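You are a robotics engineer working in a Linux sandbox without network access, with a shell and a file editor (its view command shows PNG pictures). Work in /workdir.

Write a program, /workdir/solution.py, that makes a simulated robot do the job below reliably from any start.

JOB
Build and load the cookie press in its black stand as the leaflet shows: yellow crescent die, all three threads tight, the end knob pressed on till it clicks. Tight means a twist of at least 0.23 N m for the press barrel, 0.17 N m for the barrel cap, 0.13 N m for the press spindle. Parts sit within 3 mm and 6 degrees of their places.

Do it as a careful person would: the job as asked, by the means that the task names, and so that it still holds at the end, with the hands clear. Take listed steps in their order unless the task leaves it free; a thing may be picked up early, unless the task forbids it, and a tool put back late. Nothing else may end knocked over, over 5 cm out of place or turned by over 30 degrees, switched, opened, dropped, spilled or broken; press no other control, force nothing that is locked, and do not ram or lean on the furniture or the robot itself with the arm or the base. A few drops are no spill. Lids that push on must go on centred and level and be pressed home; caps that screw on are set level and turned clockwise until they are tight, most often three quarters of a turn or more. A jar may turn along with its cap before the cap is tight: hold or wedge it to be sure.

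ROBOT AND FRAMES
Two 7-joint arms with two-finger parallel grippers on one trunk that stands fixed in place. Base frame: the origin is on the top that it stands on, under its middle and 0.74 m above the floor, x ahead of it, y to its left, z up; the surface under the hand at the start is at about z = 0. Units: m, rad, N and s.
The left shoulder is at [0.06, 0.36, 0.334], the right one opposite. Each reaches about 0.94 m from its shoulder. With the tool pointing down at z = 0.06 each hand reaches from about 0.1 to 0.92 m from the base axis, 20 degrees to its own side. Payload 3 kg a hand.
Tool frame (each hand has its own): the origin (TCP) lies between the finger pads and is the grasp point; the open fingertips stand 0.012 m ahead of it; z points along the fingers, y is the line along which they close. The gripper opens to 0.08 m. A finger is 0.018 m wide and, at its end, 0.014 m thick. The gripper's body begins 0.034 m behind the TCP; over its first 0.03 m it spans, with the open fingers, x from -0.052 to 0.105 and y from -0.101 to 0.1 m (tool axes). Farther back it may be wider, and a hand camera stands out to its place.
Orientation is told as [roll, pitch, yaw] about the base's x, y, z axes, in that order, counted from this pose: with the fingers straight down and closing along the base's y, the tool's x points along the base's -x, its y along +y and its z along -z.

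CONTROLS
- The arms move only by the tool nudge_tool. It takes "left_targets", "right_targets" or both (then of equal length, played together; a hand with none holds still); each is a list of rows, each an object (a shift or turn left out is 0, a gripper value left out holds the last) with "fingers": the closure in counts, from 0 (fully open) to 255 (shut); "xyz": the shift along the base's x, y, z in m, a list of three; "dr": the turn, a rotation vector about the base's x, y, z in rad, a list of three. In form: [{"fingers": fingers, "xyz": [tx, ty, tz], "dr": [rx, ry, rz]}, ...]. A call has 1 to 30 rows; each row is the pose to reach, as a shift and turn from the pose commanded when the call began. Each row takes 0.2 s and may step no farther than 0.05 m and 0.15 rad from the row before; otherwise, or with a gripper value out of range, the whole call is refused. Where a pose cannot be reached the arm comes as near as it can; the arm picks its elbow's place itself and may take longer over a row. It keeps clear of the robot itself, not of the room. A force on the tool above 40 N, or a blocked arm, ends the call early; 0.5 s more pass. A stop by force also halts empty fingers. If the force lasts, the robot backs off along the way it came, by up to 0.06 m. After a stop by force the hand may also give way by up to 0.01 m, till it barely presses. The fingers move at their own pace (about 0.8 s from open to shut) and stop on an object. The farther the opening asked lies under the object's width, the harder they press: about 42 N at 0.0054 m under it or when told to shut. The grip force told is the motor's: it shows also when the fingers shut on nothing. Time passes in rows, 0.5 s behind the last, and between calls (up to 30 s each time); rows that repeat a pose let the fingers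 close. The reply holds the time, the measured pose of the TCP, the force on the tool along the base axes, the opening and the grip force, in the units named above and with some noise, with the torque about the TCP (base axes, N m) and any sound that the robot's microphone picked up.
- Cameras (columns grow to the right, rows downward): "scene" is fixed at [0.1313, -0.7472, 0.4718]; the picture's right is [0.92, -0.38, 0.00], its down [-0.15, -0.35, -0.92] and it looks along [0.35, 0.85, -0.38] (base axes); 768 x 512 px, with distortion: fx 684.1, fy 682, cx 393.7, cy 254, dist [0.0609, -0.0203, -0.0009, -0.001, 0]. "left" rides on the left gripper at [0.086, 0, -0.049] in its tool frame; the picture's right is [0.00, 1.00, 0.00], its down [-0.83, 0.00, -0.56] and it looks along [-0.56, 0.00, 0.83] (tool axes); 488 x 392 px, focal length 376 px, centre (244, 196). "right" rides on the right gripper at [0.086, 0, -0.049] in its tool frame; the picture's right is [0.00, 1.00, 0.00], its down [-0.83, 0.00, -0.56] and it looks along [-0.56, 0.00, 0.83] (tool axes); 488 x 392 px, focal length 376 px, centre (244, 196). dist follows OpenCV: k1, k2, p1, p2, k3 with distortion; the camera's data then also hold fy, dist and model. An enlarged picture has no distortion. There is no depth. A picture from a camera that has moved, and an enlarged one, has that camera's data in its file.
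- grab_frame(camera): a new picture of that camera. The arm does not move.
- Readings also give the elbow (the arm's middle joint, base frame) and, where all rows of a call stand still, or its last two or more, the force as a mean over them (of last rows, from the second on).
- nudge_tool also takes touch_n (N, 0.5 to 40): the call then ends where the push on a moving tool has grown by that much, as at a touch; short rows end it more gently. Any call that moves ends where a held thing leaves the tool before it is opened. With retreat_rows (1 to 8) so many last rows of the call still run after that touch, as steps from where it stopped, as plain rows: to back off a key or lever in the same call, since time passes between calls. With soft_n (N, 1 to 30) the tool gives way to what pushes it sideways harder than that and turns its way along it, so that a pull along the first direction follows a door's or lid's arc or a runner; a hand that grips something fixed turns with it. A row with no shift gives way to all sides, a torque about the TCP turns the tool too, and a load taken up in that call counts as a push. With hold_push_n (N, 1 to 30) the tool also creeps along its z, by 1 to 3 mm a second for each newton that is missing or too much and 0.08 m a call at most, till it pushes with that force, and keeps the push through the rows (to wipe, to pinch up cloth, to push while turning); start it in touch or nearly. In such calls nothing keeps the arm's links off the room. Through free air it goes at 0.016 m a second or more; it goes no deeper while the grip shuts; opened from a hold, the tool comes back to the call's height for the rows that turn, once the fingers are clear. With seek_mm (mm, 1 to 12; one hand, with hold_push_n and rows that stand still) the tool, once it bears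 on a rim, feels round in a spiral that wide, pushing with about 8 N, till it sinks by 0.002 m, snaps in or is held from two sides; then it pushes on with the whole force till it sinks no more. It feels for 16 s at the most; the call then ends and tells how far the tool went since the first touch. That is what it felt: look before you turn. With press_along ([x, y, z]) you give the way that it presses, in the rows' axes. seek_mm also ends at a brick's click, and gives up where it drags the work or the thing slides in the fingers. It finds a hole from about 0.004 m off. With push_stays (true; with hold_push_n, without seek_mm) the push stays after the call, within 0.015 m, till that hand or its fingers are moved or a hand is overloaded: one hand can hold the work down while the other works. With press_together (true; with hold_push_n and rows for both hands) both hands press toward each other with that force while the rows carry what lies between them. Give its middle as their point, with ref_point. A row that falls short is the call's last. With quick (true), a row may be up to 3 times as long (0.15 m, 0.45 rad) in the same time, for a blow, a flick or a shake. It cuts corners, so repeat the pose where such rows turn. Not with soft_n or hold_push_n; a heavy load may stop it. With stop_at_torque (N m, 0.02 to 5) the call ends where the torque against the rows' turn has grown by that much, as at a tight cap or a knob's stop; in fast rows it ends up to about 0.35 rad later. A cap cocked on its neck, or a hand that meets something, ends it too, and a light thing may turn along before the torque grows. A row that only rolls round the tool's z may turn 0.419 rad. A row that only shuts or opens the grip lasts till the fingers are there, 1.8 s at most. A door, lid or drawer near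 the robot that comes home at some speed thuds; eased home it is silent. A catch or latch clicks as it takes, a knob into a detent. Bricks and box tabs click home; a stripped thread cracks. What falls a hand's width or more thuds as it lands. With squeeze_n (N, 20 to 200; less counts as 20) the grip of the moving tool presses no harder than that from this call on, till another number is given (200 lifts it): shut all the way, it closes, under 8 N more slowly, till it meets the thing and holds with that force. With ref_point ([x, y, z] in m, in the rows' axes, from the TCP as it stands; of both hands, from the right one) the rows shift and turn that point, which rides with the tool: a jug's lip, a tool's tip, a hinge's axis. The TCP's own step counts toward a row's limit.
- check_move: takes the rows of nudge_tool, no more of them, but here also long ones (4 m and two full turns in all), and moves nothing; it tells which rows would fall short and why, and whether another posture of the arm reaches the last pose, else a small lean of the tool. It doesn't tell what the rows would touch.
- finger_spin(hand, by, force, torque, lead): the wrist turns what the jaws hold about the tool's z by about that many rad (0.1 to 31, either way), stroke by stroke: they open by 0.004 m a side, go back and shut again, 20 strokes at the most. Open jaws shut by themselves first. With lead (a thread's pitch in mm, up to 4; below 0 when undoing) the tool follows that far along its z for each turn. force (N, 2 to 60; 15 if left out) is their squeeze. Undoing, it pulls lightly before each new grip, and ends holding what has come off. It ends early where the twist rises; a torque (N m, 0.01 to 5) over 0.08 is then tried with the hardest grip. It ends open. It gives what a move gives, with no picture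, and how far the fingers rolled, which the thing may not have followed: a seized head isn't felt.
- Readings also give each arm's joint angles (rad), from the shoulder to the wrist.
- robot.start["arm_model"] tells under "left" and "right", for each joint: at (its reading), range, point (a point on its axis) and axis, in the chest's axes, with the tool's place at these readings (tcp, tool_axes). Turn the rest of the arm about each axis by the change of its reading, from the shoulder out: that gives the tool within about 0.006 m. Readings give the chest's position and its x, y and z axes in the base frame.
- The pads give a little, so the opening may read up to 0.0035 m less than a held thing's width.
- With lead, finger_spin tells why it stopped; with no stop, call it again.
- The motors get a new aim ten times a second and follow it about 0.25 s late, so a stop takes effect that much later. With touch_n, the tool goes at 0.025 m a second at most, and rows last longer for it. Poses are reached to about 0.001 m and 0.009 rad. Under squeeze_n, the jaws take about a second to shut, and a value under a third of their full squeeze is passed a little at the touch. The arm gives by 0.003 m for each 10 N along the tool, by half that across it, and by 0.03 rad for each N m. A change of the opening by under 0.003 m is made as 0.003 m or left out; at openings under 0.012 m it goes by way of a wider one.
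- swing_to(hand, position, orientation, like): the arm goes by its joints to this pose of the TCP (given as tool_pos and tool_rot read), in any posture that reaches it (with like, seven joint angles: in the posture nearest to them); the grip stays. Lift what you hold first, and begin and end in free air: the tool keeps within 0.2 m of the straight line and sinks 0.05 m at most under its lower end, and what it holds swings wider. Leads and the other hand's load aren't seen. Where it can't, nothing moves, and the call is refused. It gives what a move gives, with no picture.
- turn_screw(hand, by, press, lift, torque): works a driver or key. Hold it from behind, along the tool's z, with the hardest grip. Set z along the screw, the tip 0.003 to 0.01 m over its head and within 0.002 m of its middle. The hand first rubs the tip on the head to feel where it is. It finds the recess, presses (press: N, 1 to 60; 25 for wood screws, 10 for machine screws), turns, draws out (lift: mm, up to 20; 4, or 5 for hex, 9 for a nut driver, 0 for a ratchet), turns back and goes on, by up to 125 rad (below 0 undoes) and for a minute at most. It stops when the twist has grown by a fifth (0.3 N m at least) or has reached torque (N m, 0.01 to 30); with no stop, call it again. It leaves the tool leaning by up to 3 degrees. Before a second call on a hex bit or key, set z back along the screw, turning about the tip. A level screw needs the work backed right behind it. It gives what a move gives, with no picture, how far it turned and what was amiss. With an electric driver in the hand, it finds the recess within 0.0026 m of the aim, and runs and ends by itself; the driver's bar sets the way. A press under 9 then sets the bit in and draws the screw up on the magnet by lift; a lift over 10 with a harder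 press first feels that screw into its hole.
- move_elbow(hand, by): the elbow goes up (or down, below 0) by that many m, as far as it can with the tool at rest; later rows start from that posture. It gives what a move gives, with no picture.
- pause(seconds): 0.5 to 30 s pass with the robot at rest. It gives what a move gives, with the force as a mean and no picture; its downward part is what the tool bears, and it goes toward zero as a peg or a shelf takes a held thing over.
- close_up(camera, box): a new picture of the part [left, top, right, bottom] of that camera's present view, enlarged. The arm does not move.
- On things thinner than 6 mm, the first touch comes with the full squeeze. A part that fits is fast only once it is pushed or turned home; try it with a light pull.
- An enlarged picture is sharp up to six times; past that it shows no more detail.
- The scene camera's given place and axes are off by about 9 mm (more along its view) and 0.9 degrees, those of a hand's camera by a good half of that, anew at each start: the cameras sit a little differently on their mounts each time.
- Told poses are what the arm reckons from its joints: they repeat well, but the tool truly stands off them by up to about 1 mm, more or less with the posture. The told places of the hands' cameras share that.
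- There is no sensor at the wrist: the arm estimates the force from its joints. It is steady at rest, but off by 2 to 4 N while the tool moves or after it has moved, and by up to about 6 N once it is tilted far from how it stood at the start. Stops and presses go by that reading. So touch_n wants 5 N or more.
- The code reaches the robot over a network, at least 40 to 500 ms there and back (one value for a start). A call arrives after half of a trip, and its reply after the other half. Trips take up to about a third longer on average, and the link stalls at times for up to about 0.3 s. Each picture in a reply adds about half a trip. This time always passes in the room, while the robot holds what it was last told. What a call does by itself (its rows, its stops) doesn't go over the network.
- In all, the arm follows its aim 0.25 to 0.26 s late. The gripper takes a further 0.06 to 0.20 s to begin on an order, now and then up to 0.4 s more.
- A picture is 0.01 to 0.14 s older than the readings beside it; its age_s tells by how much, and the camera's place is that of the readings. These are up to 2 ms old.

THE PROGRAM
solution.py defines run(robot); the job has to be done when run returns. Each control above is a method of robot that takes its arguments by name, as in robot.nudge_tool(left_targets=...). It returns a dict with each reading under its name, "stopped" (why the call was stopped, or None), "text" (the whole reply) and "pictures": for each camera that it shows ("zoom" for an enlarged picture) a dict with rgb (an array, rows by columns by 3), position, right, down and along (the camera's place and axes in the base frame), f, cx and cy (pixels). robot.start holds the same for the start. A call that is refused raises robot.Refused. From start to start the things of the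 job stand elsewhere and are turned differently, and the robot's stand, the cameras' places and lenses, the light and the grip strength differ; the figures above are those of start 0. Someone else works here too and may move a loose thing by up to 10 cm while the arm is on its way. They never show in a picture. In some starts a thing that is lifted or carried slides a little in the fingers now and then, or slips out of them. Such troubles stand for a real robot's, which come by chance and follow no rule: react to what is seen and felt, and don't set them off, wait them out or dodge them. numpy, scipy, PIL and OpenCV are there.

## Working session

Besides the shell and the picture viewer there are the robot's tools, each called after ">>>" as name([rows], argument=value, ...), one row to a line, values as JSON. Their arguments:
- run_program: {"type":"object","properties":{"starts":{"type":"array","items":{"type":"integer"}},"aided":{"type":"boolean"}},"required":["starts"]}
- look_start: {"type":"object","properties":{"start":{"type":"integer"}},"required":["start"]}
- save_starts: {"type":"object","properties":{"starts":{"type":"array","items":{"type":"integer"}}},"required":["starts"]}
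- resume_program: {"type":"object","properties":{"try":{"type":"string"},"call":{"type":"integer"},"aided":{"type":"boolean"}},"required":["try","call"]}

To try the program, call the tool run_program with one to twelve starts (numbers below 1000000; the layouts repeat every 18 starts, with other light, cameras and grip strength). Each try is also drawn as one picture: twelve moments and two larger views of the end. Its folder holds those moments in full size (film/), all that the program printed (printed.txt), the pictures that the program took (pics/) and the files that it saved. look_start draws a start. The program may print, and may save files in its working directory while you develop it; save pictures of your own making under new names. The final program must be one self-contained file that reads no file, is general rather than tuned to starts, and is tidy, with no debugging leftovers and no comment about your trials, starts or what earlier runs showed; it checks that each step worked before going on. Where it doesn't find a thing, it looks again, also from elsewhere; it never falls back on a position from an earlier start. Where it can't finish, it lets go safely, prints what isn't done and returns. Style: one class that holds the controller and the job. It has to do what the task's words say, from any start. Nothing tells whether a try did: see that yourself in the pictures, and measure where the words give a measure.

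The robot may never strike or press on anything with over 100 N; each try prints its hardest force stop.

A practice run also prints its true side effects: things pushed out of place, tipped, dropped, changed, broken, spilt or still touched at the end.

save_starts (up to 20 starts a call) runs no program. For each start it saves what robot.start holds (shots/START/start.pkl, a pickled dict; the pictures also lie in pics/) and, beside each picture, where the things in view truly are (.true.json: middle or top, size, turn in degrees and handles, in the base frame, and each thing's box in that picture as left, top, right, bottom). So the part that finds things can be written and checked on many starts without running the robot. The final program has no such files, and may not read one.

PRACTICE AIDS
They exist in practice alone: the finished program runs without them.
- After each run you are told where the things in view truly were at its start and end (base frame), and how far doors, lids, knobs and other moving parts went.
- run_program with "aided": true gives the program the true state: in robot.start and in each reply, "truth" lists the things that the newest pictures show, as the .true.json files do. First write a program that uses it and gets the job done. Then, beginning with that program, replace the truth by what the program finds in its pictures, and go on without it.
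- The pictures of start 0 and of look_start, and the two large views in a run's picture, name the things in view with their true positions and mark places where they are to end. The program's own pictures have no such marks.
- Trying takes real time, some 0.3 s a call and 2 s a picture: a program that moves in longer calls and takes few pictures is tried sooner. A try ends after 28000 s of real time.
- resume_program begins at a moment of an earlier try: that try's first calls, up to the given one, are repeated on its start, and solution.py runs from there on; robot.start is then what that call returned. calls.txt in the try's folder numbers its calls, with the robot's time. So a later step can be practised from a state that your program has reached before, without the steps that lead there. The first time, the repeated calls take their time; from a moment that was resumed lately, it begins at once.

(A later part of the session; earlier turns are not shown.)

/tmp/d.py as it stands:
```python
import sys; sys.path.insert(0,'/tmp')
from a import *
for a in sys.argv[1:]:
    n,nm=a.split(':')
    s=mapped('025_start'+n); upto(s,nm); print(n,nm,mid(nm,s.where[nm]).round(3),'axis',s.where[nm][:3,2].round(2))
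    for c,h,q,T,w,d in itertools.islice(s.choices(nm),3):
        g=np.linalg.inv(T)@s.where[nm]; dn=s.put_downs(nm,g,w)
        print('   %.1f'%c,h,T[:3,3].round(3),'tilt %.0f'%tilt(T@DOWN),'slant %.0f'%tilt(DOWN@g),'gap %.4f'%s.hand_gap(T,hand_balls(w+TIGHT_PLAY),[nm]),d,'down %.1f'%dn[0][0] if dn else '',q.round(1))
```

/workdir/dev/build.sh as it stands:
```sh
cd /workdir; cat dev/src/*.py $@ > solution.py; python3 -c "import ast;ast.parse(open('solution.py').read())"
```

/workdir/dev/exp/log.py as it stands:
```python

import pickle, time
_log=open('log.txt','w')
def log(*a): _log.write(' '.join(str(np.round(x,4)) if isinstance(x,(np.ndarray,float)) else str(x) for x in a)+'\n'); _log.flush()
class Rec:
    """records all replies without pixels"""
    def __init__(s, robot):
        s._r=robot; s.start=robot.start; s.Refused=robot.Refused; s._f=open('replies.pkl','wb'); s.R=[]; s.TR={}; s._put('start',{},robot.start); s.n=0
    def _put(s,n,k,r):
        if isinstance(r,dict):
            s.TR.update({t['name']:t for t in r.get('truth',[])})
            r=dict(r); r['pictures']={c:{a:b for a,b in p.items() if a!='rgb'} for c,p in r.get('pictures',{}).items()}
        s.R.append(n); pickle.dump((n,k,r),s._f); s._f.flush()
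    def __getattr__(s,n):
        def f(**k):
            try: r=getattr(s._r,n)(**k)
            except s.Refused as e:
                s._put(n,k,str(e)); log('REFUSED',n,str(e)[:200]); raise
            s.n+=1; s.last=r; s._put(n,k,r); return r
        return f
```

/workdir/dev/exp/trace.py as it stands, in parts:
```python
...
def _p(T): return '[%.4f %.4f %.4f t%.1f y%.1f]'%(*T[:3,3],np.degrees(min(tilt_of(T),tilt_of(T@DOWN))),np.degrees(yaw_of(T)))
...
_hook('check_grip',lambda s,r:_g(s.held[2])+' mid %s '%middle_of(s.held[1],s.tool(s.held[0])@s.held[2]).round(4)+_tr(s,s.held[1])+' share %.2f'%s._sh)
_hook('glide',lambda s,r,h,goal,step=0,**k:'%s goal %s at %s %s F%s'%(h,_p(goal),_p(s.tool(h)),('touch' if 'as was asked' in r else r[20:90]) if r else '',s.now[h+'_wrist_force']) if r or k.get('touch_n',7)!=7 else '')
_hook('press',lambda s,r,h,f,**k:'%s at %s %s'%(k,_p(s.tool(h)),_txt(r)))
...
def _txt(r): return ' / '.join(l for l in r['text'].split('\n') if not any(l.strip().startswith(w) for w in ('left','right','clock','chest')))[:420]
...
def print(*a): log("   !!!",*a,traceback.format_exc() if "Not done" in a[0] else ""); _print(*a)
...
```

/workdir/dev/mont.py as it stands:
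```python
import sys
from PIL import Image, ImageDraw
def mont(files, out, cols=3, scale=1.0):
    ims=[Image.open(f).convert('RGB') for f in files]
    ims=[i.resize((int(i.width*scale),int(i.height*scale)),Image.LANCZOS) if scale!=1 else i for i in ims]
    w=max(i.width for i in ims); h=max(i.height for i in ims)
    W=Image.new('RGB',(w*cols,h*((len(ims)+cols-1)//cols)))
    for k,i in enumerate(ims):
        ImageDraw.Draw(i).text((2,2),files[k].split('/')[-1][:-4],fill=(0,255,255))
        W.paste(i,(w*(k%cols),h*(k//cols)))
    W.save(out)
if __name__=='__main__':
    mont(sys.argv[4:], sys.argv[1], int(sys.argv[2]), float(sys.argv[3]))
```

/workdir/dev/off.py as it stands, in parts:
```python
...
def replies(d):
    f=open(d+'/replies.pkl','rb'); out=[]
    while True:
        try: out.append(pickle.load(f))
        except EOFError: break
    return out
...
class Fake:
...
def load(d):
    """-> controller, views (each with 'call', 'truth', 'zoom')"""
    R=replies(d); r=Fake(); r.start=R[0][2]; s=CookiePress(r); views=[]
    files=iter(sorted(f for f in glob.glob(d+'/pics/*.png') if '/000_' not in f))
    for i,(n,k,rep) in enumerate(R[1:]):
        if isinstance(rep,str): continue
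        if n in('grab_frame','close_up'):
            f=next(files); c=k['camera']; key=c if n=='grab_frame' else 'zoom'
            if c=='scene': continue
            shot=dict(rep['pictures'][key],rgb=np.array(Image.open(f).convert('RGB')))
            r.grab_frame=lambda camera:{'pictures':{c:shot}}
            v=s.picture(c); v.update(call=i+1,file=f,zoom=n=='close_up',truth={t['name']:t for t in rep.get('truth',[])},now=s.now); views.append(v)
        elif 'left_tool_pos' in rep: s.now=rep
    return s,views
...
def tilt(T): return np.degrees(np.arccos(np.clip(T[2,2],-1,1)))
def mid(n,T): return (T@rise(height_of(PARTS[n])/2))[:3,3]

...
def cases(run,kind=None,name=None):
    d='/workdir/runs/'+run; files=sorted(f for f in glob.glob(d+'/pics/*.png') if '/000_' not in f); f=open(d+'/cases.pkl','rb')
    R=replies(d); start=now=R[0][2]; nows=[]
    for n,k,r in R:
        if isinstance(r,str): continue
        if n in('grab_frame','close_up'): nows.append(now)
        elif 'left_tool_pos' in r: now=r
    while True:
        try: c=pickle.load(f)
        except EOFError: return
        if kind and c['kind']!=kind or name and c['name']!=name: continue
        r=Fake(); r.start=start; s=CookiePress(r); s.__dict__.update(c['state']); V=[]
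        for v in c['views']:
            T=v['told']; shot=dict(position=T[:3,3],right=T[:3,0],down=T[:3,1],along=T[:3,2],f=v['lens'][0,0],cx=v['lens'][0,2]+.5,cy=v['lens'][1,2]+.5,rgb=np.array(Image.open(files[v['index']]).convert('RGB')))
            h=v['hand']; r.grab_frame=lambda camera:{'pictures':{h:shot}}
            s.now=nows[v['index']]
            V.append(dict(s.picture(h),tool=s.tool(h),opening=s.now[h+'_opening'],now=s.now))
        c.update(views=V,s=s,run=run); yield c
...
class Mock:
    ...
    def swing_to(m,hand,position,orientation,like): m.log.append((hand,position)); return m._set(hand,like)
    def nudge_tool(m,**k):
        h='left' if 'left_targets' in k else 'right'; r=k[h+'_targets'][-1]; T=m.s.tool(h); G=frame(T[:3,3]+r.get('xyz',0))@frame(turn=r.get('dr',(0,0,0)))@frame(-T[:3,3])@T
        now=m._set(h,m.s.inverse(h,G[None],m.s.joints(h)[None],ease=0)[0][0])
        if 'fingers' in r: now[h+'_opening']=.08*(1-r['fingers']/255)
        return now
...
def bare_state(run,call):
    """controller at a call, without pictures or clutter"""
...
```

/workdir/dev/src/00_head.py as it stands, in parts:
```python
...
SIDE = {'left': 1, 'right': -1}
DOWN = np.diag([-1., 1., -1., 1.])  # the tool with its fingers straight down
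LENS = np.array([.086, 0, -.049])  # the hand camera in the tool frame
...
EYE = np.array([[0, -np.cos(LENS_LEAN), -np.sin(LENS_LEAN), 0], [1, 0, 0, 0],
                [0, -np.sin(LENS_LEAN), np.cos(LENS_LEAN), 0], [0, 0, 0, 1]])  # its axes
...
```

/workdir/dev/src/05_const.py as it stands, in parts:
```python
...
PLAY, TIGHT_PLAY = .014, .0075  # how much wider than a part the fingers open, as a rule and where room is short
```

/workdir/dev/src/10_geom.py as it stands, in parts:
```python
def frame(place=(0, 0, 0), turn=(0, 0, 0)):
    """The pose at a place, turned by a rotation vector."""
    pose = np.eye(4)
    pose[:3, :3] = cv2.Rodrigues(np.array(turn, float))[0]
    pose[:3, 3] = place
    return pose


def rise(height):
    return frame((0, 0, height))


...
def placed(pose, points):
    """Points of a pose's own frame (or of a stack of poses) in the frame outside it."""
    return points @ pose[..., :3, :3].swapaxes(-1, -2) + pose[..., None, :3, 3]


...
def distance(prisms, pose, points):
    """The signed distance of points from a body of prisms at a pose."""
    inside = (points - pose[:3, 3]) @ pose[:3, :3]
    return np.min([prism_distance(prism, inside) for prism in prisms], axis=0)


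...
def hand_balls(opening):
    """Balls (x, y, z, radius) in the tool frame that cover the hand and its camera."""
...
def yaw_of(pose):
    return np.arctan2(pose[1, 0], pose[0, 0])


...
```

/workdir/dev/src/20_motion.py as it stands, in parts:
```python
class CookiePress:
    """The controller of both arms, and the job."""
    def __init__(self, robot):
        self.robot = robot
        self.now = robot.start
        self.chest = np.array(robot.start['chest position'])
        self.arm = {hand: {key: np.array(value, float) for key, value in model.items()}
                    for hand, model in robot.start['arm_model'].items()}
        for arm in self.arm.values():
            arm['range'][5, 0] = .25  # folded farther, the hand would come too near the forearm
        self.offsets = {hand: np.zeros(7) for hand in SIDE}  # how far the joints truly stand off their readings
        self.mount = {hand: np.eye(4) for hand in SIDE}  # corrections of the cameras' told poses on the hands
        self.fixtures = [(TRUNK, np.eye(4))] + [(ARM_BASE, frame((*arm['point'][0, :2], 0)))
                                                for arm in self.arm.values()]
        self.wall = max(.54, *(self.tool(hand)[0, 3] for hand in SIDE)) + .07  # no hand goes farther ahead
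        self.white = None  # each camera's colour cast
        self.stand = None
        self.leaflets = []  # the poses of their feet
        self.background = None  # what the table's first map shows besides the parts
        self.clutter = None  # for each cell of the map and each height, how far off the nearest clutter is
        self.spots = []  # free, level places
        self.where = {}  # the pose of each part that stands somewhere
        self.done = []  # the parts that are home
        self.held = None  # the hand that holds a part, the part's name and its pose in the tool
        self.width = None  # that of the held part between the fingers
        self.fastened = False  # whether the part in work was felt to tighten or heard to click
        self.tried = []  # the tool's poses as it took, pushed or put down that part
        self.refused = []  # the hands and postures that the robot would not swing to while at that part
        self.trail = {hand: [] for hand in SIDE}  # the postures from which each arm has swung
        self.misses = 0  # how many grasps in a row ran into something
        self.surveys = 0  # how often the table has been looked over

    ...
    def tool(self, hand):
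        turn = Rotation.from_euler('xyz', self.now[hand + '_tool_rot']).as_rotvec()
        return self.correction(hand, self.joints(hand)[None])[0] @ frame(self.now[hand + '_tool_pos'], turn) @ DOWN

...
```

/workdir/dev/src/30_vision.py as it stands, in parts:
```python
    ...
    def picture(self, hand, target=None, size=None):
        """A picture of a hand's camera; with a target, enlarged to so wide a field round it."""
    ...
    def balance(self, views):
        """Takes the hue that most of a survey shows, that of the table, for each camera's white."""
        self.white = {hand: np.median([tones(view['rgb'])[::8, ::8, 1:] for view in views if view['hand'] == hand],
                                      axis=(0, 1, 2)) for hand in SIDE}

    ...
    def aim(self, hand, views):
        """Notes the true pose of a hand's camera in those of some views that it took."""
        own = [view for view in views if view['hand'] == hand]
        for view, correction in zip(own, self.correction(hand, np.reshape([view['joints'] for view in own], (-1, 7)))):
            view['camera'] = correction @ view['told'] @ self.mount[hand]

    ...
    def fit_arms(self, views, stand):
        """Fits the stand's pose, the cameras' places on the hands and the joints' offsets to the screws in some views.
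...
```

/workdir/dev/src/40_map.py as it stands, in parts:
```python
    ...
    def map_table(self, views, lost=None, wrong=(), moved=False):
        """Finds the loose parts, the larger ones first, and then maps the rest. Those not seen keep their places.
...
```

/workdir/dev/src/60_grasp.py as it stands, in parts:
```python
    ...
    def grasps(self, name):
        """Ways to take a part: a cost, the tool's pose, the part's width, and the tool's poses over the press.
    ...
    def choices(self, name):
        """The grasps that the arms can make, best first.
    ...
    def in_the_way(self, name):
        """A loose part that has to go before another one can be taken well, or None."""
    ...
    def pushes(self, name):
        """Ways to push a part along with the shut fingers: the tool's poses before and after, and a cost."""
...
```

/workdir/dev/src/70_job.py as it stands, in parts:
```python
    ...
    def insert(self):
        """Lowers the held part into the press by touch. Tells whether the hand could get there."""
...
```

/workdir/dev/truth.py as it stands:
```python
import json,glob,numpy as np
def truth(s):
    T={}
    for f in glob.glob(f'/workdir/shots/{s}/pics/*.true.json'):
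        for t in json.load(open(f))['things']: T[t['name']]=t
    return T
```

View /workdir/m.png

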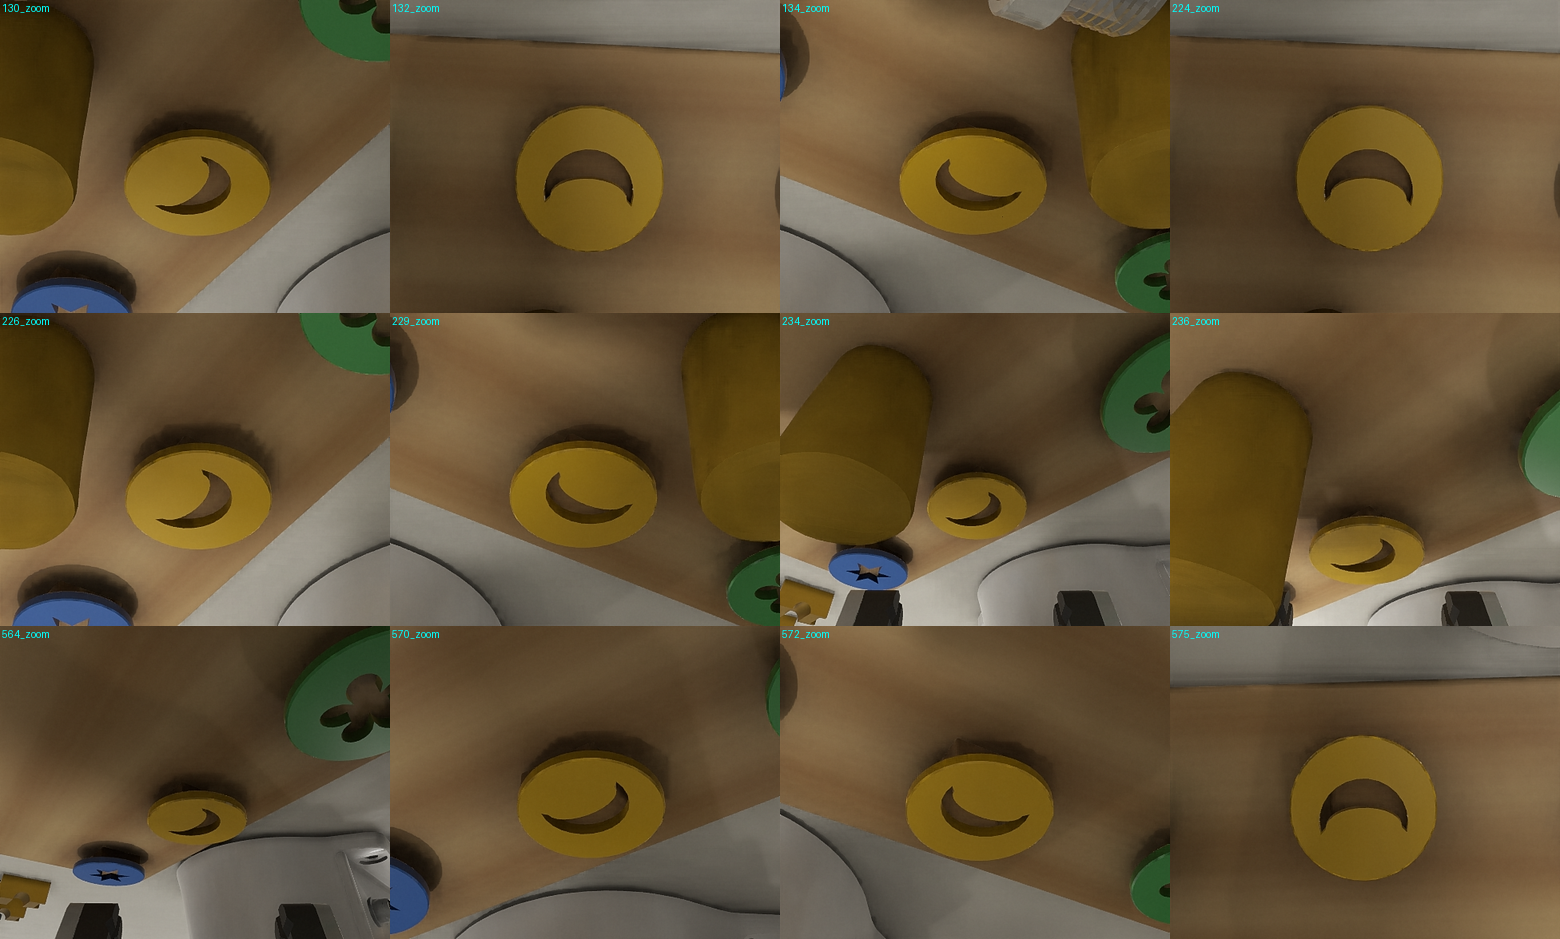

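```bash
cd /workdir; cat > /tmp/a.py <<'E'
import sys; sys.path.insert(0,'/workdir/dev')
from off import *
from mont import mont
d='/workdir/runs/040_start153'
files=iter(sorted(f for f in glob.glob(d+'/pics/*.png') if '/000_' not in f)); L=[l.split() for l in open(d+'/calls.txt')]
s=bare_state('036_start117',183); show=[]
for i,w in enumerate(L):
    if w[-1] in('close_up','grab_frame'):
        f=next(files); j=json.load(open(f[:-3]+'json')); C=np.eye(4); C[:3,:3]=np.c_[j['right'],j['down'],j['along']]
        T=C@np.linalg.inv(EYE); T[:3,3]=j['position']-T[:3,:3]@LENS
        if i>190 and T[2,3]<.065:
            G=T@rise(.025); P=placed(G,hand_balls(.0515)[:,:3]); r=hand_balls(.0515)[:,3]
            gap=[(distance(p,q,P)-r).min() for p,q in s.fixtures[:3]]
            print(w[0],f[-12:-9],'goal',G[:3,3].round(4),'tilt %.0f yaw %.0f'%(tilt(G@DOWN),np.degrees(yaw_of(G@DOWN))),'lowest %.4f'%(P[:,2]-r).min(),'base gap %.3f'%min(gap),[(x[-1][:5],round(float(x[1])-float(y[1]),1)) for y,x in zip(L[i:i+4],L[i+1:i+5])]); show.append(f)
mont(show[:16],'/workdir/m.png',4,.8)
E
python /tmp/a.py; grep -h -A2 "study die mid \[0.[12].* 0.01[78]" runs/03[67]*/log.txt | grep -E "approach|pick" | cut -c1-120 | head -50
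```

```text
205 251 goal [0.2026 0.3219 0.0269] tilt 10 yaw -166 lowest 0.0134 base gap 0.002 [('nudge', 1.6), ('nudge', 2.2), ('swing', 3.0), ('swing', 3.2)]
313 366 goal [0.1816 0.2958 0.0264] tilt 20 yaw 135 lowest 0.0121 base gap 0.000 [('nudge', 1.4), ('nudge', 2.1), ('swing', 1.7), ('close', 0.0)]
328 382 goal [0.1811 0.296  0.0256] tilt 20 yaw 134 lowest 0.0112 base gap -0.000 [('nudge', 1.2), ('nudge', 2.1), ('swing', 1.7), ('close', 0.1)]
355 410 goal [0.1808 0.2958 0.0266] tilt 20 yaw 135 lowest 0.0122 base gap -0.000 [('nudge', 1.4), ('nudge', 2.2), ('swing', 1.7), ('close', 0.0)]
372 428 goal [0.1799 0.2952 0.0272] tilt 20 yaw 131 lowest 0.0126 base gap -0.000 [('nudge', 1.4), ('nudge', 2.2), ('swing', 1.8), ('close', 0.2)]
401 458 goal [0.1812 0.295  0.0266] tilt 20 yaw 137 lowest 0.0120 base gap -0.000 [('nudge', 1.4), ('nudge', 2.1), ('swing', 1.5), ('close', 0.0)]
420 478 goal [0.1797 0.2953 0.0263] tilt 20 yaw 126 lowest 0.0117 base gap 0.000 [('nudge', 1.5), ('nudge', 2.1), ('swing', 1.9), ('close', 0.1)]
449 508 goal [0.1802 0.296  0.0265] tilt 20 yaw 126 lowest 0.0121 base gap 0.000 [('nudge', 1.2), ('nudge', 2.2), ('swing', 1.8), ('close', 0.0)]
464 524 goal [0.1799 0.295  0.026 ] tilt 20 yaw 126 lowest 0.0116 base gap 0.000 [('nudge', 1.2), ('nudge', 2.2), ('swing', 1.8), ('close', 0.1)]
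490 551 goal [0.1802 0.2954 0.0262] tilt 20 yaw 135 lowest 0.0118 base gap -0.000 [('nudge', 1.2), ('nudge', 2.1), ('swing', 1.6), ('close', 0.1)]
505 566 goal [0.18   0.295  0.0262] tilt 20 yaw 128 lowest 0.0117 base gap 0.000 [('nudge', 1.2), ('nudge', 2.1), ('swing', 2.0), ('close', 0.0)]
 112  279 approach right tool [0.2358 0.2680 0.0251 t0.0 y-29.7] grip [0.0 0.0 9.5 | 0.0 0.0 150.0] direct True 
 121  291 pick open 0.0429 force 31.7 grip [0.6 0.0 9.4 | 0.1 0.0 149.8] 
 170  384 approach right tool [0.2448 0.1733 0.0251 t0.0 y40.8] grip [0.0 0.0 9.5 | 0.0 0.0 15.0] direct True 
 180  398 pick open 0.0429 force 32.1 grip [0.8 0.0 9.3 | -0.4 0.0 15.0] 
 118  282 approach right tool [0.2184 0.1858 0.0253 t10.0 y-130.9] grip [-0.4 0.0 9.5 | 9.9 0.0 134.6] direct True 
 127  295 pick open 0.0431 force 24.5 grip [-1.2 0.0 9.3 | 9.6 -0.0 134.6] 
 116  252 approach right tool [0.2730 0.2988 0.0259 t0.0 y57.9] grip [0.0 0.0 9.5 | 0.0 0.0 135.0] direct True 
 127  264 pick open 0.0432 force 26.5 grip [0.5 0.0 8.7 | 0.3 -0.0 135.0] 
 124  295 approach right tool [0.2748 0.1854 0.0253 t0.0 y28.0] grip [-0.0 -0.0 9.5 | 0.0 0.0 105.0] direct True 
 135  310 pick open 0.0430 force 32.7 grip [-0.5 0.0 9.9 | -0.1 0.0 104.9] 
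 119  287 approach right tool [0.2685 0.2170 0.0250 t0.0 y59.9] grip [0.0 0.0 9.5 | 0.0 0.0 -0.0] direct True 
 128  301 pick open 0.0431 force 26.4 grip [0.3 0.0 9.2 | -0.0 0.0 -0.1] 
 115  273 approach right tool [0.1979 0.2835 0.0251 t10.0 y-60.0] grip [0.4 0.0 9.5 | -9.9 -0.0 119.6] direct True 
 124  284 pick open 0.0432 force 24.8 grip [0.3 0.0 9.5 | -9.8 0.0 119.7] 
 186  455 approach right tool [0.2010 0.3205 0.0253 t10.0 y-52.3] grip [0.4 0.0 9.5 | -9.9 -0.0 104.8] direct True 
 197  469 pick open 0.0432 force 28.4 grip [1.2 0.0 10.2 | -10.3 0.0 104.8] 
 111  278 approach right tool [0.2337 0.3415 0.0251 t10.0 y-40.8] grip [0.4 0.0 9.5 | -9.9 0.0 -15.2] direct True 
 120  292 pick open 0.0429 force 26.6 grip [0.7 0.0 9.8 | -9.9 0.0 -15.6] 
 113  266 approach right tool [0.2368 0.2780 0.0252 t0.0 y-47.2] grip [-0.0 0.0 9.5 | 0.0 0.0 -90.0] direct True 
 122  278 pick open 0.0432 force 27.8 grip [-0.3 0.0 9.5 | 0.1 0.0 -90.3] 
 114  227 approach right tool [0.2753 0.2348 0.0250 t0.0 y-44.8] grip [-0.0 0.0 9.5 | 0.0 0.0 15.0] direct True 
 122  290 approach right tool [0.1852 0.1301 0.0254 t0.0 y-143.5] grip [0.0 0.0 9.5 | 0.0 0.0 -15.0] direct True 
 131  303 pick open 0.0431 force 27.8 grip [0.2 0.0 9.6 | -0.0 -0.0 -15.1] 
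 117  301 approach right tool [0.2184 0.1858 0.0250 t10.0 y-128.6] grip [-0.4 0.0 9.5 | 9.9 0.0 -119.6] direct True 
 126  314 pick open 0.0431 force 24.6 grip [-0.1 0.0 9.7 | 9.8 -0.0 -119.8] 
 118  270 approach right tool [0.2732 0.2990 0.0254 t0.0 y54.3] grip [0.0 0.0 9.5 | 0.0 0.0 165.0] direct True 
 127  280 pick open 0.0432 force 27.1 grip [0.4 0.0 9.3 | -0.1 -0.0 165.4] 
 112  267 approach right tool [0.1790 0.2131 0.0255 t10.0 y-107.5] grip [0.4 0.0 9.5 | -9.9 0.0 -149.6] direct True 
 124  281 pick open 0.0432 force 27.7 grip [0.3 0.0 9.5 | -10.1 0.0 -149.6] 
 113  268 approach right tool [0.2073 0.2553 0.0253 t0.0 y96.9] grip [-0.0 0.0 9.5 | 0.0 0.0 105.0] direct True 
 122  280 pick open 0.0432 force 24.7 grip [0.2 0.0 9.8 | 0.0 -0.0 105.4] 
 109  248 approach right tool [0.2105 0.2475 0.0253 t0.0 y-55.8] grip [-0.0 0.0 9.5 | 0.0 0.0 -150.0] direct True 
 120  260 pick open 0.0432 force 28.3 grip [-0.4 0.0 9.1 | 0.4 0.0 -150.4] 
 109  257 approach right tool [0.2161 0.3256 0.0255 t10.0 y-38.7] grip [0.4 0.0 9.5 | -9.9 0.0 -149.6] direct True 
 120  271 pick open 0.0432 force 28.5 grip [0.1 0.0 9.7 | -9.9 -0.0 -149.8] 
 134  312 approach right tool [0.2244 0.2850 0.0256 t0.0 y-45.2] grip [-0.0 0.0 9.5 | 0.0 0.0 -105.0] direct True 
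 145  323 pick open 0.0431 force 27.0 grip [0.2 0.0 9.4 | 0.2 0.0 -104.8] 
 114  252 approach right tool [0.2364 0.2688 0.0249 t0.0 y-148.0] grip [0.0 0.0 9.5 | 0.0 0.0 15.0] direct True 
 124  263 pick open 0.0432 force 33.2 grip [-0.2 0.0 9.4 | -0.3 0.0 15.2] 
 121  301 approach right tool [0.2443 0.1730 0.0248 t0.0 y30.3] grip [0.0 0.0 9.5 | 0.0 0.0 90.0] direct True 
 132  316 pick open 0.0430 force 25.0 grip [-0.8 0.0 9.9 | -0.1 0.0 89.8] 
 113  248 approach right tool [0.2432 0.2929 0.0247 t0.0 y34.3] grip [0.0 0.0 9.5 | 0.0 0.0 180.0] direct True 
 122  257 pick open 0.0432 force 26.6 grip [0.2 0.0 9.4 | 0.1 0.0 -180.0] 
 112  285 approach right tool [0.2720 0.2983 0.0247 t0.0 y51.5] grip [0.0 0.0 9.5 | 0.0 0.0 180.0] direct True 
 122  298 pick open 0.0432 force 26.5 grip [-0.2 0.0 8.8 | -0.2 -0.0 179.9] 
 105  236 approach right tool [0.2339 0.3414 0.0252 t10.0 y-45.8] grip [0.4 0.0 9.5 | -9.9 -0.0 -104.8] direct True 
 115  246 pick open 0.0432 force 31.1 grip [0.4 0.0 9.2 | -9.7 -0.0 -104.7] 
```

View /workdir/m.png

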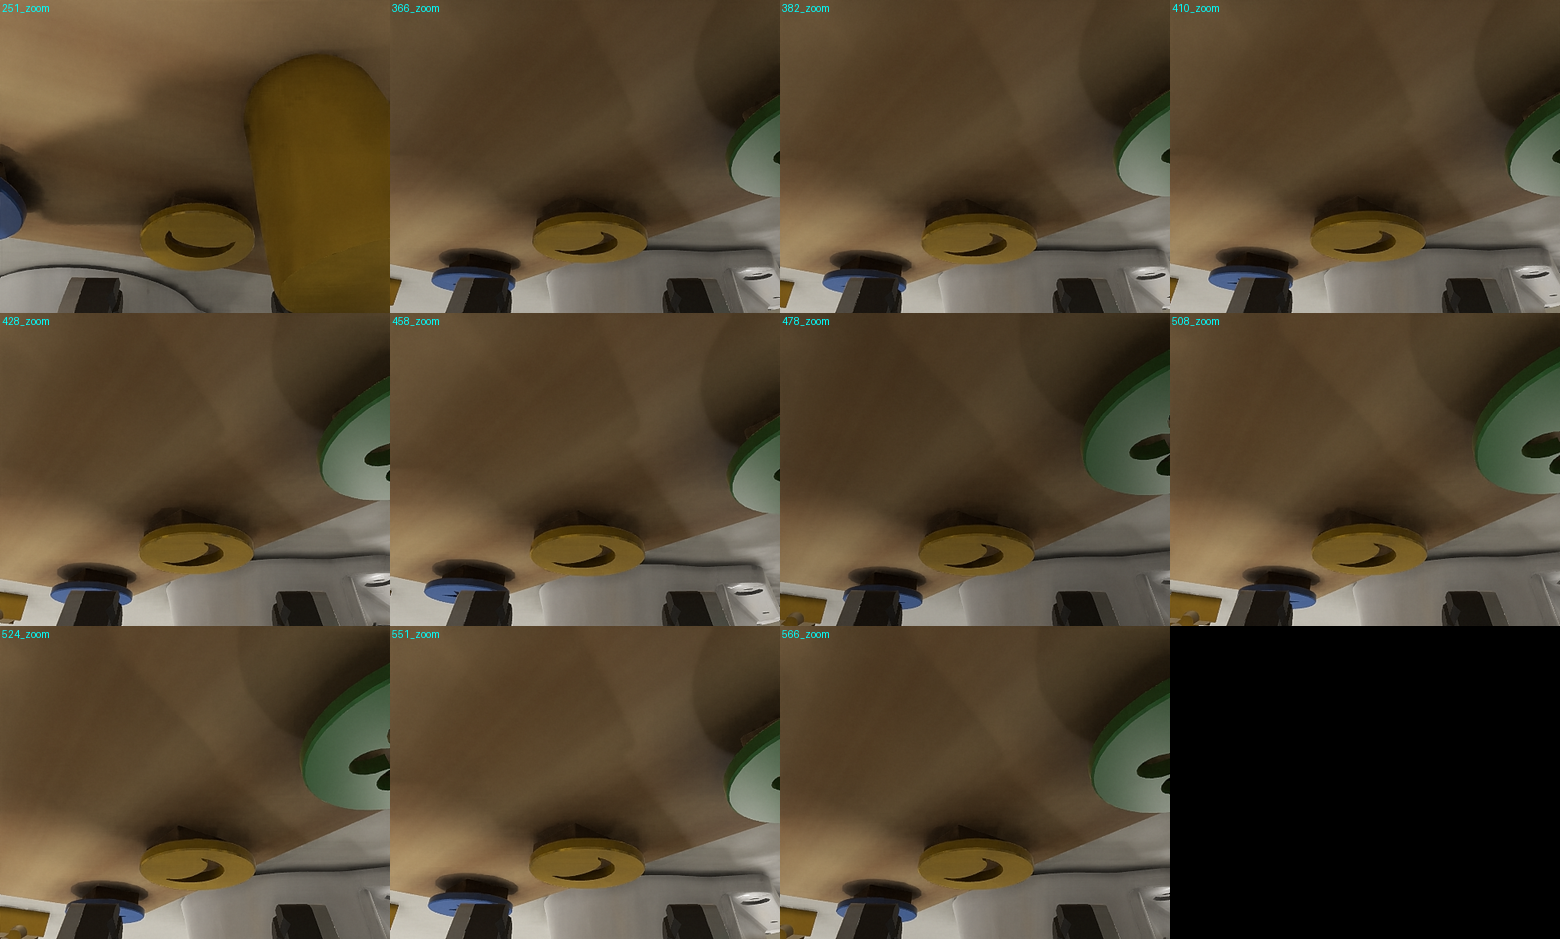

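```bash
cd /workdir; cat > /tmp/b.py <<'E'
import sys; sys.path.insert(0,'/workdir/dev')
from off import *
out=[]
for d in sorted(glob.glob('/workdir/runs/0[23]*/replies.pkl')):
    R=replies(os.path.dirname(d)); r=Fake(); r.start=R[0][2]
    if 'arm_model' not in r.start: continue
    s=CookiePress(r)
    for i,(n,k,rep) in enumerate(R):
        if n=='nudge_tool' and not isinstance(rep,str):
            h='left' if 'left_targets' in k else 'right'
            if rep[h+'_tool_pos'][0]>.3: continue
            s.now=rep; B=hand_balls(rep[h+'_opening']); P=placed(s.tool(h),B[:,:3])
            g=np.array([distance(p,q,P)-B[:,3] for p,q in s.fixtures]); f,b=np.unravel_index(g.argmin(),g.shape)
            if g.min()<.02:
                t=' / '.join(l for l in rep['text'].split('\n') if not l.strip().startswith(('left','right','clock','chest','stops so')))
                out.append((round(g.min(),4),d.split('/')[3],i,h,int(f),B[b].round(3).tolist(),(P[b]-s.fixtures[f][1][:3,3]).round(3).tolist(),rep[h+'_wrist_force'],t[:110]))
seen=set()
for o in sorted(out):
    key=(o[1],o[2]//15,bool(o[-1]))
    if key not in seen and len(seen)<26: print(*o)
    seen.add(key)
E
python /tmp/b.py
```

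```text
-0.0074 026_start14 143 right 1 [0.085, 0.0, -0.067, 0.029] [0.086, -0.024, 0.198] [0.7, 0.8, -0.8] 
-0.006 026_start14 219 left 2 [0.014, -0.095, -0.042, 0.011] [0.097, -0.031, 0.095] [-0.7, 1.2, -0.8] 
-0.0058 026_start13 210 left 2 [0.0, -0.078, -0.085, 0.03] [0.107, -0.057, 0.13] [1.5, 2.7, 0.2] 
-0.0055 025_start15 737 right 2 [0.014, -0.095, -0.042, 0.011] [0.099, -0.025, 0.054] [-1.4, 0.6, 0.1] 
-0.0054 026_start13 196 left 2 [-0.04, 0.0, -0.064, 0.025] [0.11, 0.039, 0.109] [0.1, 3.7, -1.1] 
-0.0054 026_start13 404 left 2 [-0.04, 0.0, -0.064, 0.025] [0.105, 0.05, 0.096] [-1.4, 2.2, 0.2] 
-0.0053 025_start15 818 right 2 [0.014, -0.095, -0.042, 0.011] [0.098, -0.032, 0.055] [-0.9, 0.3, -0.6] 
-0.0052 025_start15 757 right 2 [0.014, -0.095, -0.042, 0.011] [0.099, -0.026, 0.057] [-0.2, -0.1, 1.7] 
-0.005 026_start14 177 left 2 [0.014, -0.095, -0.042, 0.011] [0.102, -0.016, 0.106] [-1.2, 0.1, -0.5] 
-0.0049 026_start13 350 right 1 [0.0, -0.078, -0.085, 0.03] [0.122, -0.012, 0.135] [-1.7, -0.3, 0.3] 
-0.0048 026_start14 192 left 2 [-0.04, 0.0, -0.064, 0.025] [0.117, -0.001, 0.12] [1.5, 0.1, -0.2] 
-0.0045 026_start13 83 left 2 [0.0, 0.078, -0.085, 0.03] [0.116, 0.039, 0.106] [0.4, 1.4, -0.3] 
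-0.0043 026_start14 70 left 2 [0.014, -0.095, -0.042, 0.011] [0.103, -0.009, 0.08] [-1.8, -0.7, 0.1] 
-0.0043 026_start14 296 left 2 [0.0, 0.0, -0.207, 0.065] [0.127, 0.024, 0.252] [-0.3, 0.2, -1.9] 
-0.0043 026_start14 399 left 2 [0.014, -0.095, -0.042, 0.011] [0.104, -0.005, 0.105] [0.0, 0.9, -1.6] 
-0.0042 026_start14 307 left 2 [0.014, -0.095, -0.042, 0.011] [0.101, -0.025, 0.095] [0.3, 0.9, -2.2] 
-0.0041 026_start14 332 right 1 [-0.014, -0.095, -0.042, 0.011] [0.097, 0.027, 0.155] [0.8, -1.1, 0.2] 
-0.0041 026_start14 431 right 1 [0.014, 0.095, -0.042, 0.011] [0.071, -0.023, 0.172] [0.9, 0.3, 1.0] 
-0.004 026_start14 457 right 1 [0.014, 0.095, -0.042, 0.011] [0.104, 0.004, 0.149] [-0.2, 1.0, 0.3] 
-0.0039 026_start14 472 right 1 [-0.014, -0.095, -0.042, 0.011] [0.097, 0.036, 0.142] [1.6, 0.5, 0.1] 
-0.0038 026_start14 412 left 2 [0.0, -0.078, -0.085, 0.03] [0.117, -0.039, 0.122] [0.9, 0.6, -1.8] 
-0.0036 026_start13 271 right 1 [0.014, 0.095, -0.042, 0.011] [0.089, 0.049, 0.155] [-1.0, 0.0, 0.2] 
-0.0035 025_start14 218 right 1 [0.085, 0.0, -0.067, 0.029] [0.12, 0.023, 0.134] [0.2, 0.5, 0.1] 
-0.0035 026_start13 315 left 2 [-0.014, 0.095, -0.042, 0.011] [0.104, -0.012, 0.081] [1.0, 1.0, 1.0] 
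-0.0034 025_start15 641 right 2 [0.014, -0.095, -0.042, 0.011] [0.104, -0.007, 0.066] [-2.9, 1.3, 0.7] 
-0.0034 025_start15 675 right 2 [0.014, -0.095, -0.042, 0.011] [0.104, -0.006, 0.065] [-1.6, -0.7, 1.8] 
```

```bash
cd /workdir; cat > dev/die153.py <<'E'
import sys; sys.path.insert(0,'/workdir/dev')
from off import *
def plain_views(s,run,a,b):
    out=[]
    for f in sorted(glob.glob('/workdir/runs/%s/pics/*.png'%run)):
        n,h=f.split('/')[-1][:-4].split('_')
        if a<=int(n)<=b and h in SIDE:
            j=json.load(open(f[:-3]+'json')); C=np.eye(4); C[:3,:3]=np.c_[j['right'],j['down'],j['along']]
            T=C@np.linalg.inv(EYE); T[:3,3]=j['position']-T[:3,:3]@LENS
            r=Fake(); r.start=s.robot.start; t=CookiePress(r); t.tool=lambda h:T
            r.grab_frame=lambda camera:{'pictures':{h:dict(j,rgb=np.array(Image.open(f).convert('RGB')))}}
            out.append(t.picture(h))
    return out
def state(a,b):
    f='/tmp/s153_%d.pkl'%a; s=bare_state('036_start117',183)
    if not os.path.exists(f):
        s.offsets={h:np.zeros(7) for h in SIDE}; V=plain_views(s,'040_start153',a,b); A=plain_views(s,'040_start153',1,300)
        s.fit_arms(A,s.stand[:3,3]); [s.aim(h,V) for h in SIDE]; s.balance(V); s.map_table(V)
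        pickle.dump((s.where,s.clutter,s.spots),open(f,'wb')); s=bare_state('036_start117',183)
    s.where,s.clutter,s.spots=pickle.load(open(f,'rb'))
    s.fixtures[:3]=CookiePress(s.robot).fixtures
    return s
def show(s,n='die',k=6):
    o=s.grasps(n); print('options',len(o),[(round(x[0]),round(tilt(x[1]@DOWN)),bool(x[3])) for x in o[:8]])
    for c,h,j,T,w,d in itertools.islice(s.choices(n),k):
        B=hand_balls(w+TIGHT_PLAY); P=placed(T,B[:,:3])
        print('  %.1f'%c,h,'tilt %.0f yaw %.0f'%(tilt(T@DOWN),np.degrees(yaw_of(T@DOWN))),d,'base %.4f'%min((distance(p,q,P)-B[:,3]).min() for p,q in s.fixtures[:3]))
if __name__=='__main__':
    s=state(145,171); print({n:mid(n,p).round(3).tolist() for n,p in s.where.items() if n in('die','dough','barrel')})
    s.where['die']=frame((.201,.321,.0157)); show(s); print('in the way',s.in_the_way('die'))
    del s.where['barrel']; show(s); print('in the way',s.in_the_way('die'))
    P=s.pushes('die'); print('pushes',len(P),[((e-b)[:2,3].round(3).tolist(),round(c,1)) for b,e,c in P[:5]])
    del s.where['dough']; show(s)
    s=state(275,300); print({n:mid(n,p).round(3).tolist() for n,p in s.where.items() if n in('die','dough','barrel')})
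    s.where['die']=frame((.18,.298,.0157)); del s.where['dough']; show(s,k=12)
    P=s.pushes('die'); print('pushes',len(P),[((e-b)[:2,3].round(3).tolist(),round(c,1)) for b,e,c in P[:5]])
E
python dev/die153.py
```

```text
{'dough': [0.264, 0.305, 0.033], 'die': [0.203, 0.32, 0.017], 'barrel': [0.297, 0.382, 0.034]}
options 12 [(3, 10, True), (18, 10, False), (30, 10, True), (34, 10, True), (37, 10, True), (44, 10, False), (48, 10, False), (52, 10, False)]
  5.0 right tilt 10 yaw 135 True base 0.0018
  19.5 right tilt 10 yaw 135 False base 0.0018
  31.3 right tilt 10 yaw 150 True base -0.0013
  35.2 right tilt 10 yaw 135 True base 0.0015
  38.7 right tilt 10 yaw 150 True base -0.0017
  45.8 right tilt 10 yaw 150 False base -0.0013
in the way None
options 29 [(2, 10, True), (3, 10, True), (4, 20, True), (11, 20, True), (17, 10, False), (18, 10, False), (18, 20, False), (19, 20, True)]
  3.8 right tilt 10 yaw 135 True base 0.0015
  4.7 right tilt 10 yaw 135 True base 0.0018
  5.9 right tilt 20 yaw 135 True base 0.0129
  12.5 right tilt 20 yaw 135 True base 0.0136
  18.3 right tilt 10 yaw 135 False base 0.0015
  19.2 right tilt 10 yaw 135 False base 0.0018
in the way None
pushes 3 [([-0.028, -0.028], np.float64(-27.9)), ([-0.028, -0.028], np.float64(-26.7)), ([-0.028, -0.028], np.float64(-25.7))]
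options 52 [(2, 10, True), (3, 10, True), (3, 20, True), (4, 20, True), (4, 20, True), (5, 20, True), (5, 20, True), (17, 10, False)]
  3.8 right tilt 10 yaw 135 True base 0.0015
  4.7 right tilt 10 yaw 135 True base 0.0018
  5.1 right tilt 20 yaw 135 True base 0.0129
  5.9 right tilt 20 yaw 120 True base 0.0001
  6.0 right tilt 20 yaw 180 True base 0.0123
  6.0 right tilt 20 yaw 135 True base 0.0136
{'dough': [0.247, 0.29, 0.034], 'die': [0.182, 0.297, 0.019], 'barrel': [0.169, 0.023, 0.027]}
options 14 [(4, 20, True), (5, 20, True), (17, 20, False), (18, 20, False), (25, 20, True), (39, 20, False), (56, 20, True), (58, 20, True)]
  5.7 right tilt 20 yaw 135 True base 0.0005
  6.6 right tilt 20 yaw 135 True base 0.0013
  19.5 right tilt 20 yaw 135 False base 0.0005
  20.5 right tilt 20 yaw 135 False base 0.0013
  27.7 right tilt 20 yaw 120 True base 0.0028
  41.6 right tilt 20 yaw 120 False base 0.0028
  58.0 right tilt 20 yaw 150 True base -0.0002
  59.8 right tilt 20 yaw 150 True base 0.0006
  71.2 right tilt 20 yaw 120 True base 0.0021
  71.8 right tilt 20 yaw 150 False base -0.0002
  73.6 right tilt 20 yaw 150 False base 0.0006
  85.0 right tilt 30 yaw 120 False base 0.0128
pushes 0 []
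```

```bash
cd /workdir
cat > dev/exp/upto_die.py <<'E'

_mp=CookiePress.mount_part
def _mp2(s,n):
    if n=='barrel': raise LookupError('enough')
    return _mp(s,n)
CookiePress.mount_part=_mp2
_gl=CookiePress.glide
def _gl2(s,h,goal,step=.015,**k):
    before=s.now[h+'_wrist_force']; t=s.now['clock']; r=_gl(s,h,goal,step,**k)
    if k.get('touch_n')==7: log('     final',h,'goal',_p(goal),'at',_p(s.tool(h)),'dt %.1f'%(s.now['clock']-t),before,s.now[h+'_wrist_force'],s.now[h+'_ft_torque'],s.now[h+'_joint angles'],_txt(s.now)[:260])
    return r
CookiePress.glide=_gl2
def _noshove(s,n): raise LookupError('would shove')
CookiePress.shove=_noshove
E
bash dev/build.sh dev/exp/log.py dev/exp/trace.py dev/exp/cases.py dev/exp/upto_die.py; sed -n 186,212p runs/040_start153/calls.txt | tr '\n' ';'
```

```text
186 386.0 s swing_to;187 386.9 s swing_to;188 387.8 s nudge_tool;189 387.9 s close_up;190 389.5 s nudge_tool;191 389.5 s close_up;192 391.3 s nudge_tool;193 393.5 s nudge_tool;194 394.9 s swing_to;195 395.0 s close_up;196 398.3 s swing_to;197 398.4 s close_up;198 404.3 s swing_to;199 404.4 s close_up;200 409.2 s swing_to;201 410.1 s swing_to;202 411.1 s nudge_tool;203 411.1 s close_up;204 412.8 s nudge_tool;205 412.8 s close_up;206 414.4 s nudge_tool;207 416.6 s nudge_tool;208 419.6 s swing_to;209 422.8 s swing_to;210 422.8 s close_up;211 426.4 s swing_to;212 426.5 s close_up;
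```

>>> run_program(starts=[153,171], aided=true)

```text
start 153: the program ran to its end; ended at 473 s after 240 calls; force stops 0; side effects: none; picture: runs/041_start153/film.png
truly, at the start (base frame, m): nose ring middle [0.318, 0.217, 0.018], turned 77.0 degrees; crescent die middle [0.201, 0.321, 0.018], turned -93.0 degrees; dough log middle [0.263, 0.306, 0.034], turned -111.0 degrees; press piston middle [0.22, -0.261, 0.028], turned -126.0 degrees; cross handle middle [0.222, -0.084, 0.015], turned -37.0 degrees; press barrel middle [0.275, 0.38, 0.033], turned 98.0 degrees; barrel cap middle [0.344, -0.052, 0.023], turned 55.0 degrees; press spindle middle [0.284, -0.252, 0.063], turned -111.0 degrees; end knob middle [0.268, -0.189, 0.017], turned -49.0 degrees; cookie press leaflet middle [0.529, 0.043, 0.133], turned -86.0 degrees; spindle board middle [0.276, -0.159, 0.019], turned -111.0 degrees; thumb nut middle [0.41, 0.47, 0.008], turned -90.0 degrees; upper bearing block middle [0.343, 0.505, 0.019], turned -90.0 degrees; die board middle [0.246, 0.319, 0.008], turned -93.0 degrees; middle bearing block middle [0.275, 0.505, 0.021], turned -90.0 degrees; star die middle [0.205, 0.406, 0.018], turned -93.0 degrees
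truly, at the end (base frame, m): nose ring middle [0.281, 0.08, 0.016], turned -150.0 degrees; crescent die middle [0.201, 0.321, 0.018], turned -93.0 degrees; dough log middle [0.263, 0.306, 0.034], turned -111.0 degrees; press piston middle [0.22, -0.261, 0.028], turned -126.0 degrees; cross handle middle [0.222, -0.084, 0.015], turned -37.0 degrees; press barrel middle [0.167, 0.02, 0.025], turned -85.0 degrees; barrel cap middle [0.344, -0.052, 0.023], turned 55.0 degrees; press spindle middle [0.284, -0.252, 0.063], turned -111.0 degrees; end knob middle [0.268, -0.189, 0.017], turned -49.0 degrees; dough roller leaflet middle [0.584, 0.77, 0.133], turned -90.0 degrees; bridge bar middle [0.417, 0.77, 0.006], turned -90.0 degrees; dough chute middle [0.42, 0.96, 0.017], turned -90.0 degrees
Trying again: the fingers did not get round the die
Trying again: the fingers did not get round the die
Trying again: the fingers did not get round the die
Not done: die, barrel, dough, piston, cap, spindle, handle, knob (would shove)

start 171: the program ran to its end; ended at 233 s after 109 calls; force stops 0; side effects: none; picture: runs/041_start171/film.png
truly, at the start (base frame, m): nose ring middle [0.318, 0.217, 0.018], turned 77.0 degrees; crescent die middle [0.201, 0.321, 0.018], turned -93.0 degrees; dough log middle [0.263, 0.306, 0.034], turned -111.0 degrees; press piston middle [0.22, -0.261, 0.028], turned -126.0 degrees; cross handle middle [0.222, -0.084, 0.015], turned -37.0 degrees; press barrel middle [0.275, 0.38, 0.033], turned 98.0 degrees; barrel cap middle [0.344, -0.052, 0.023], turned 55.0 degrees; press spindle middle [0.284, -0.252, 0.063], turned -111.0 degrees; end knob middle [0.268, -0.189, 0.017], turned -49.0 degrees;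 cookie press leaflet middle [0.529, 0.043, 0.133], turned -86.0 degrees; thumb nut middle [0.41, 0.47, 0.008], turned -90.0 degrees; spindle board middle [0.276, -0.159, 0.019], turned -111.0 degrees; upper bearing block middle [0.343, 0.505, 0.019], turned -90.0 degrees; dough chute middle [0.42, 0.58, 0.017], turned -90.0 degrees
truly, at the end (base frame, m): nose ring middle [0.28, 0.08, 0.016], turned -150.0 degrees; crescent die middle [0.196, 0.337, 0.017], turned -90.0 degrees; dough log middle [0.261, 0.326, 0.034], turned -102.0 degrees; press piston middle [0.22, -0.261, 0.028], turned -126.0 degrees; cross handle middle [0.222, -0.084, 0.015], turned -37.0 degrees; press barrel middle [0.265, 0.42, 0.033], turned 21.0 degrees; barrel cap middle [0.344, -0.052, 0.023], turned 55.0 degrees; press spindle middle [0.284, -0.252, 0.063], turned -111.0 degrees; end knob middle [0.268, -0.189, 0.017], turned -49.0 degrees; dough roller leaflet middle [0.584, 0.77, 0.133], turned -90.0 degrees; bridge bar middle [0.417, 0.77, 0.006], turned -90.0 degrees; dough chute middle [0.42, 0.96, 0.017], turned -90.0 degrees
Not done: die, barrel, dough, piston, cap, spindle, handle, knob (would shove)
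```

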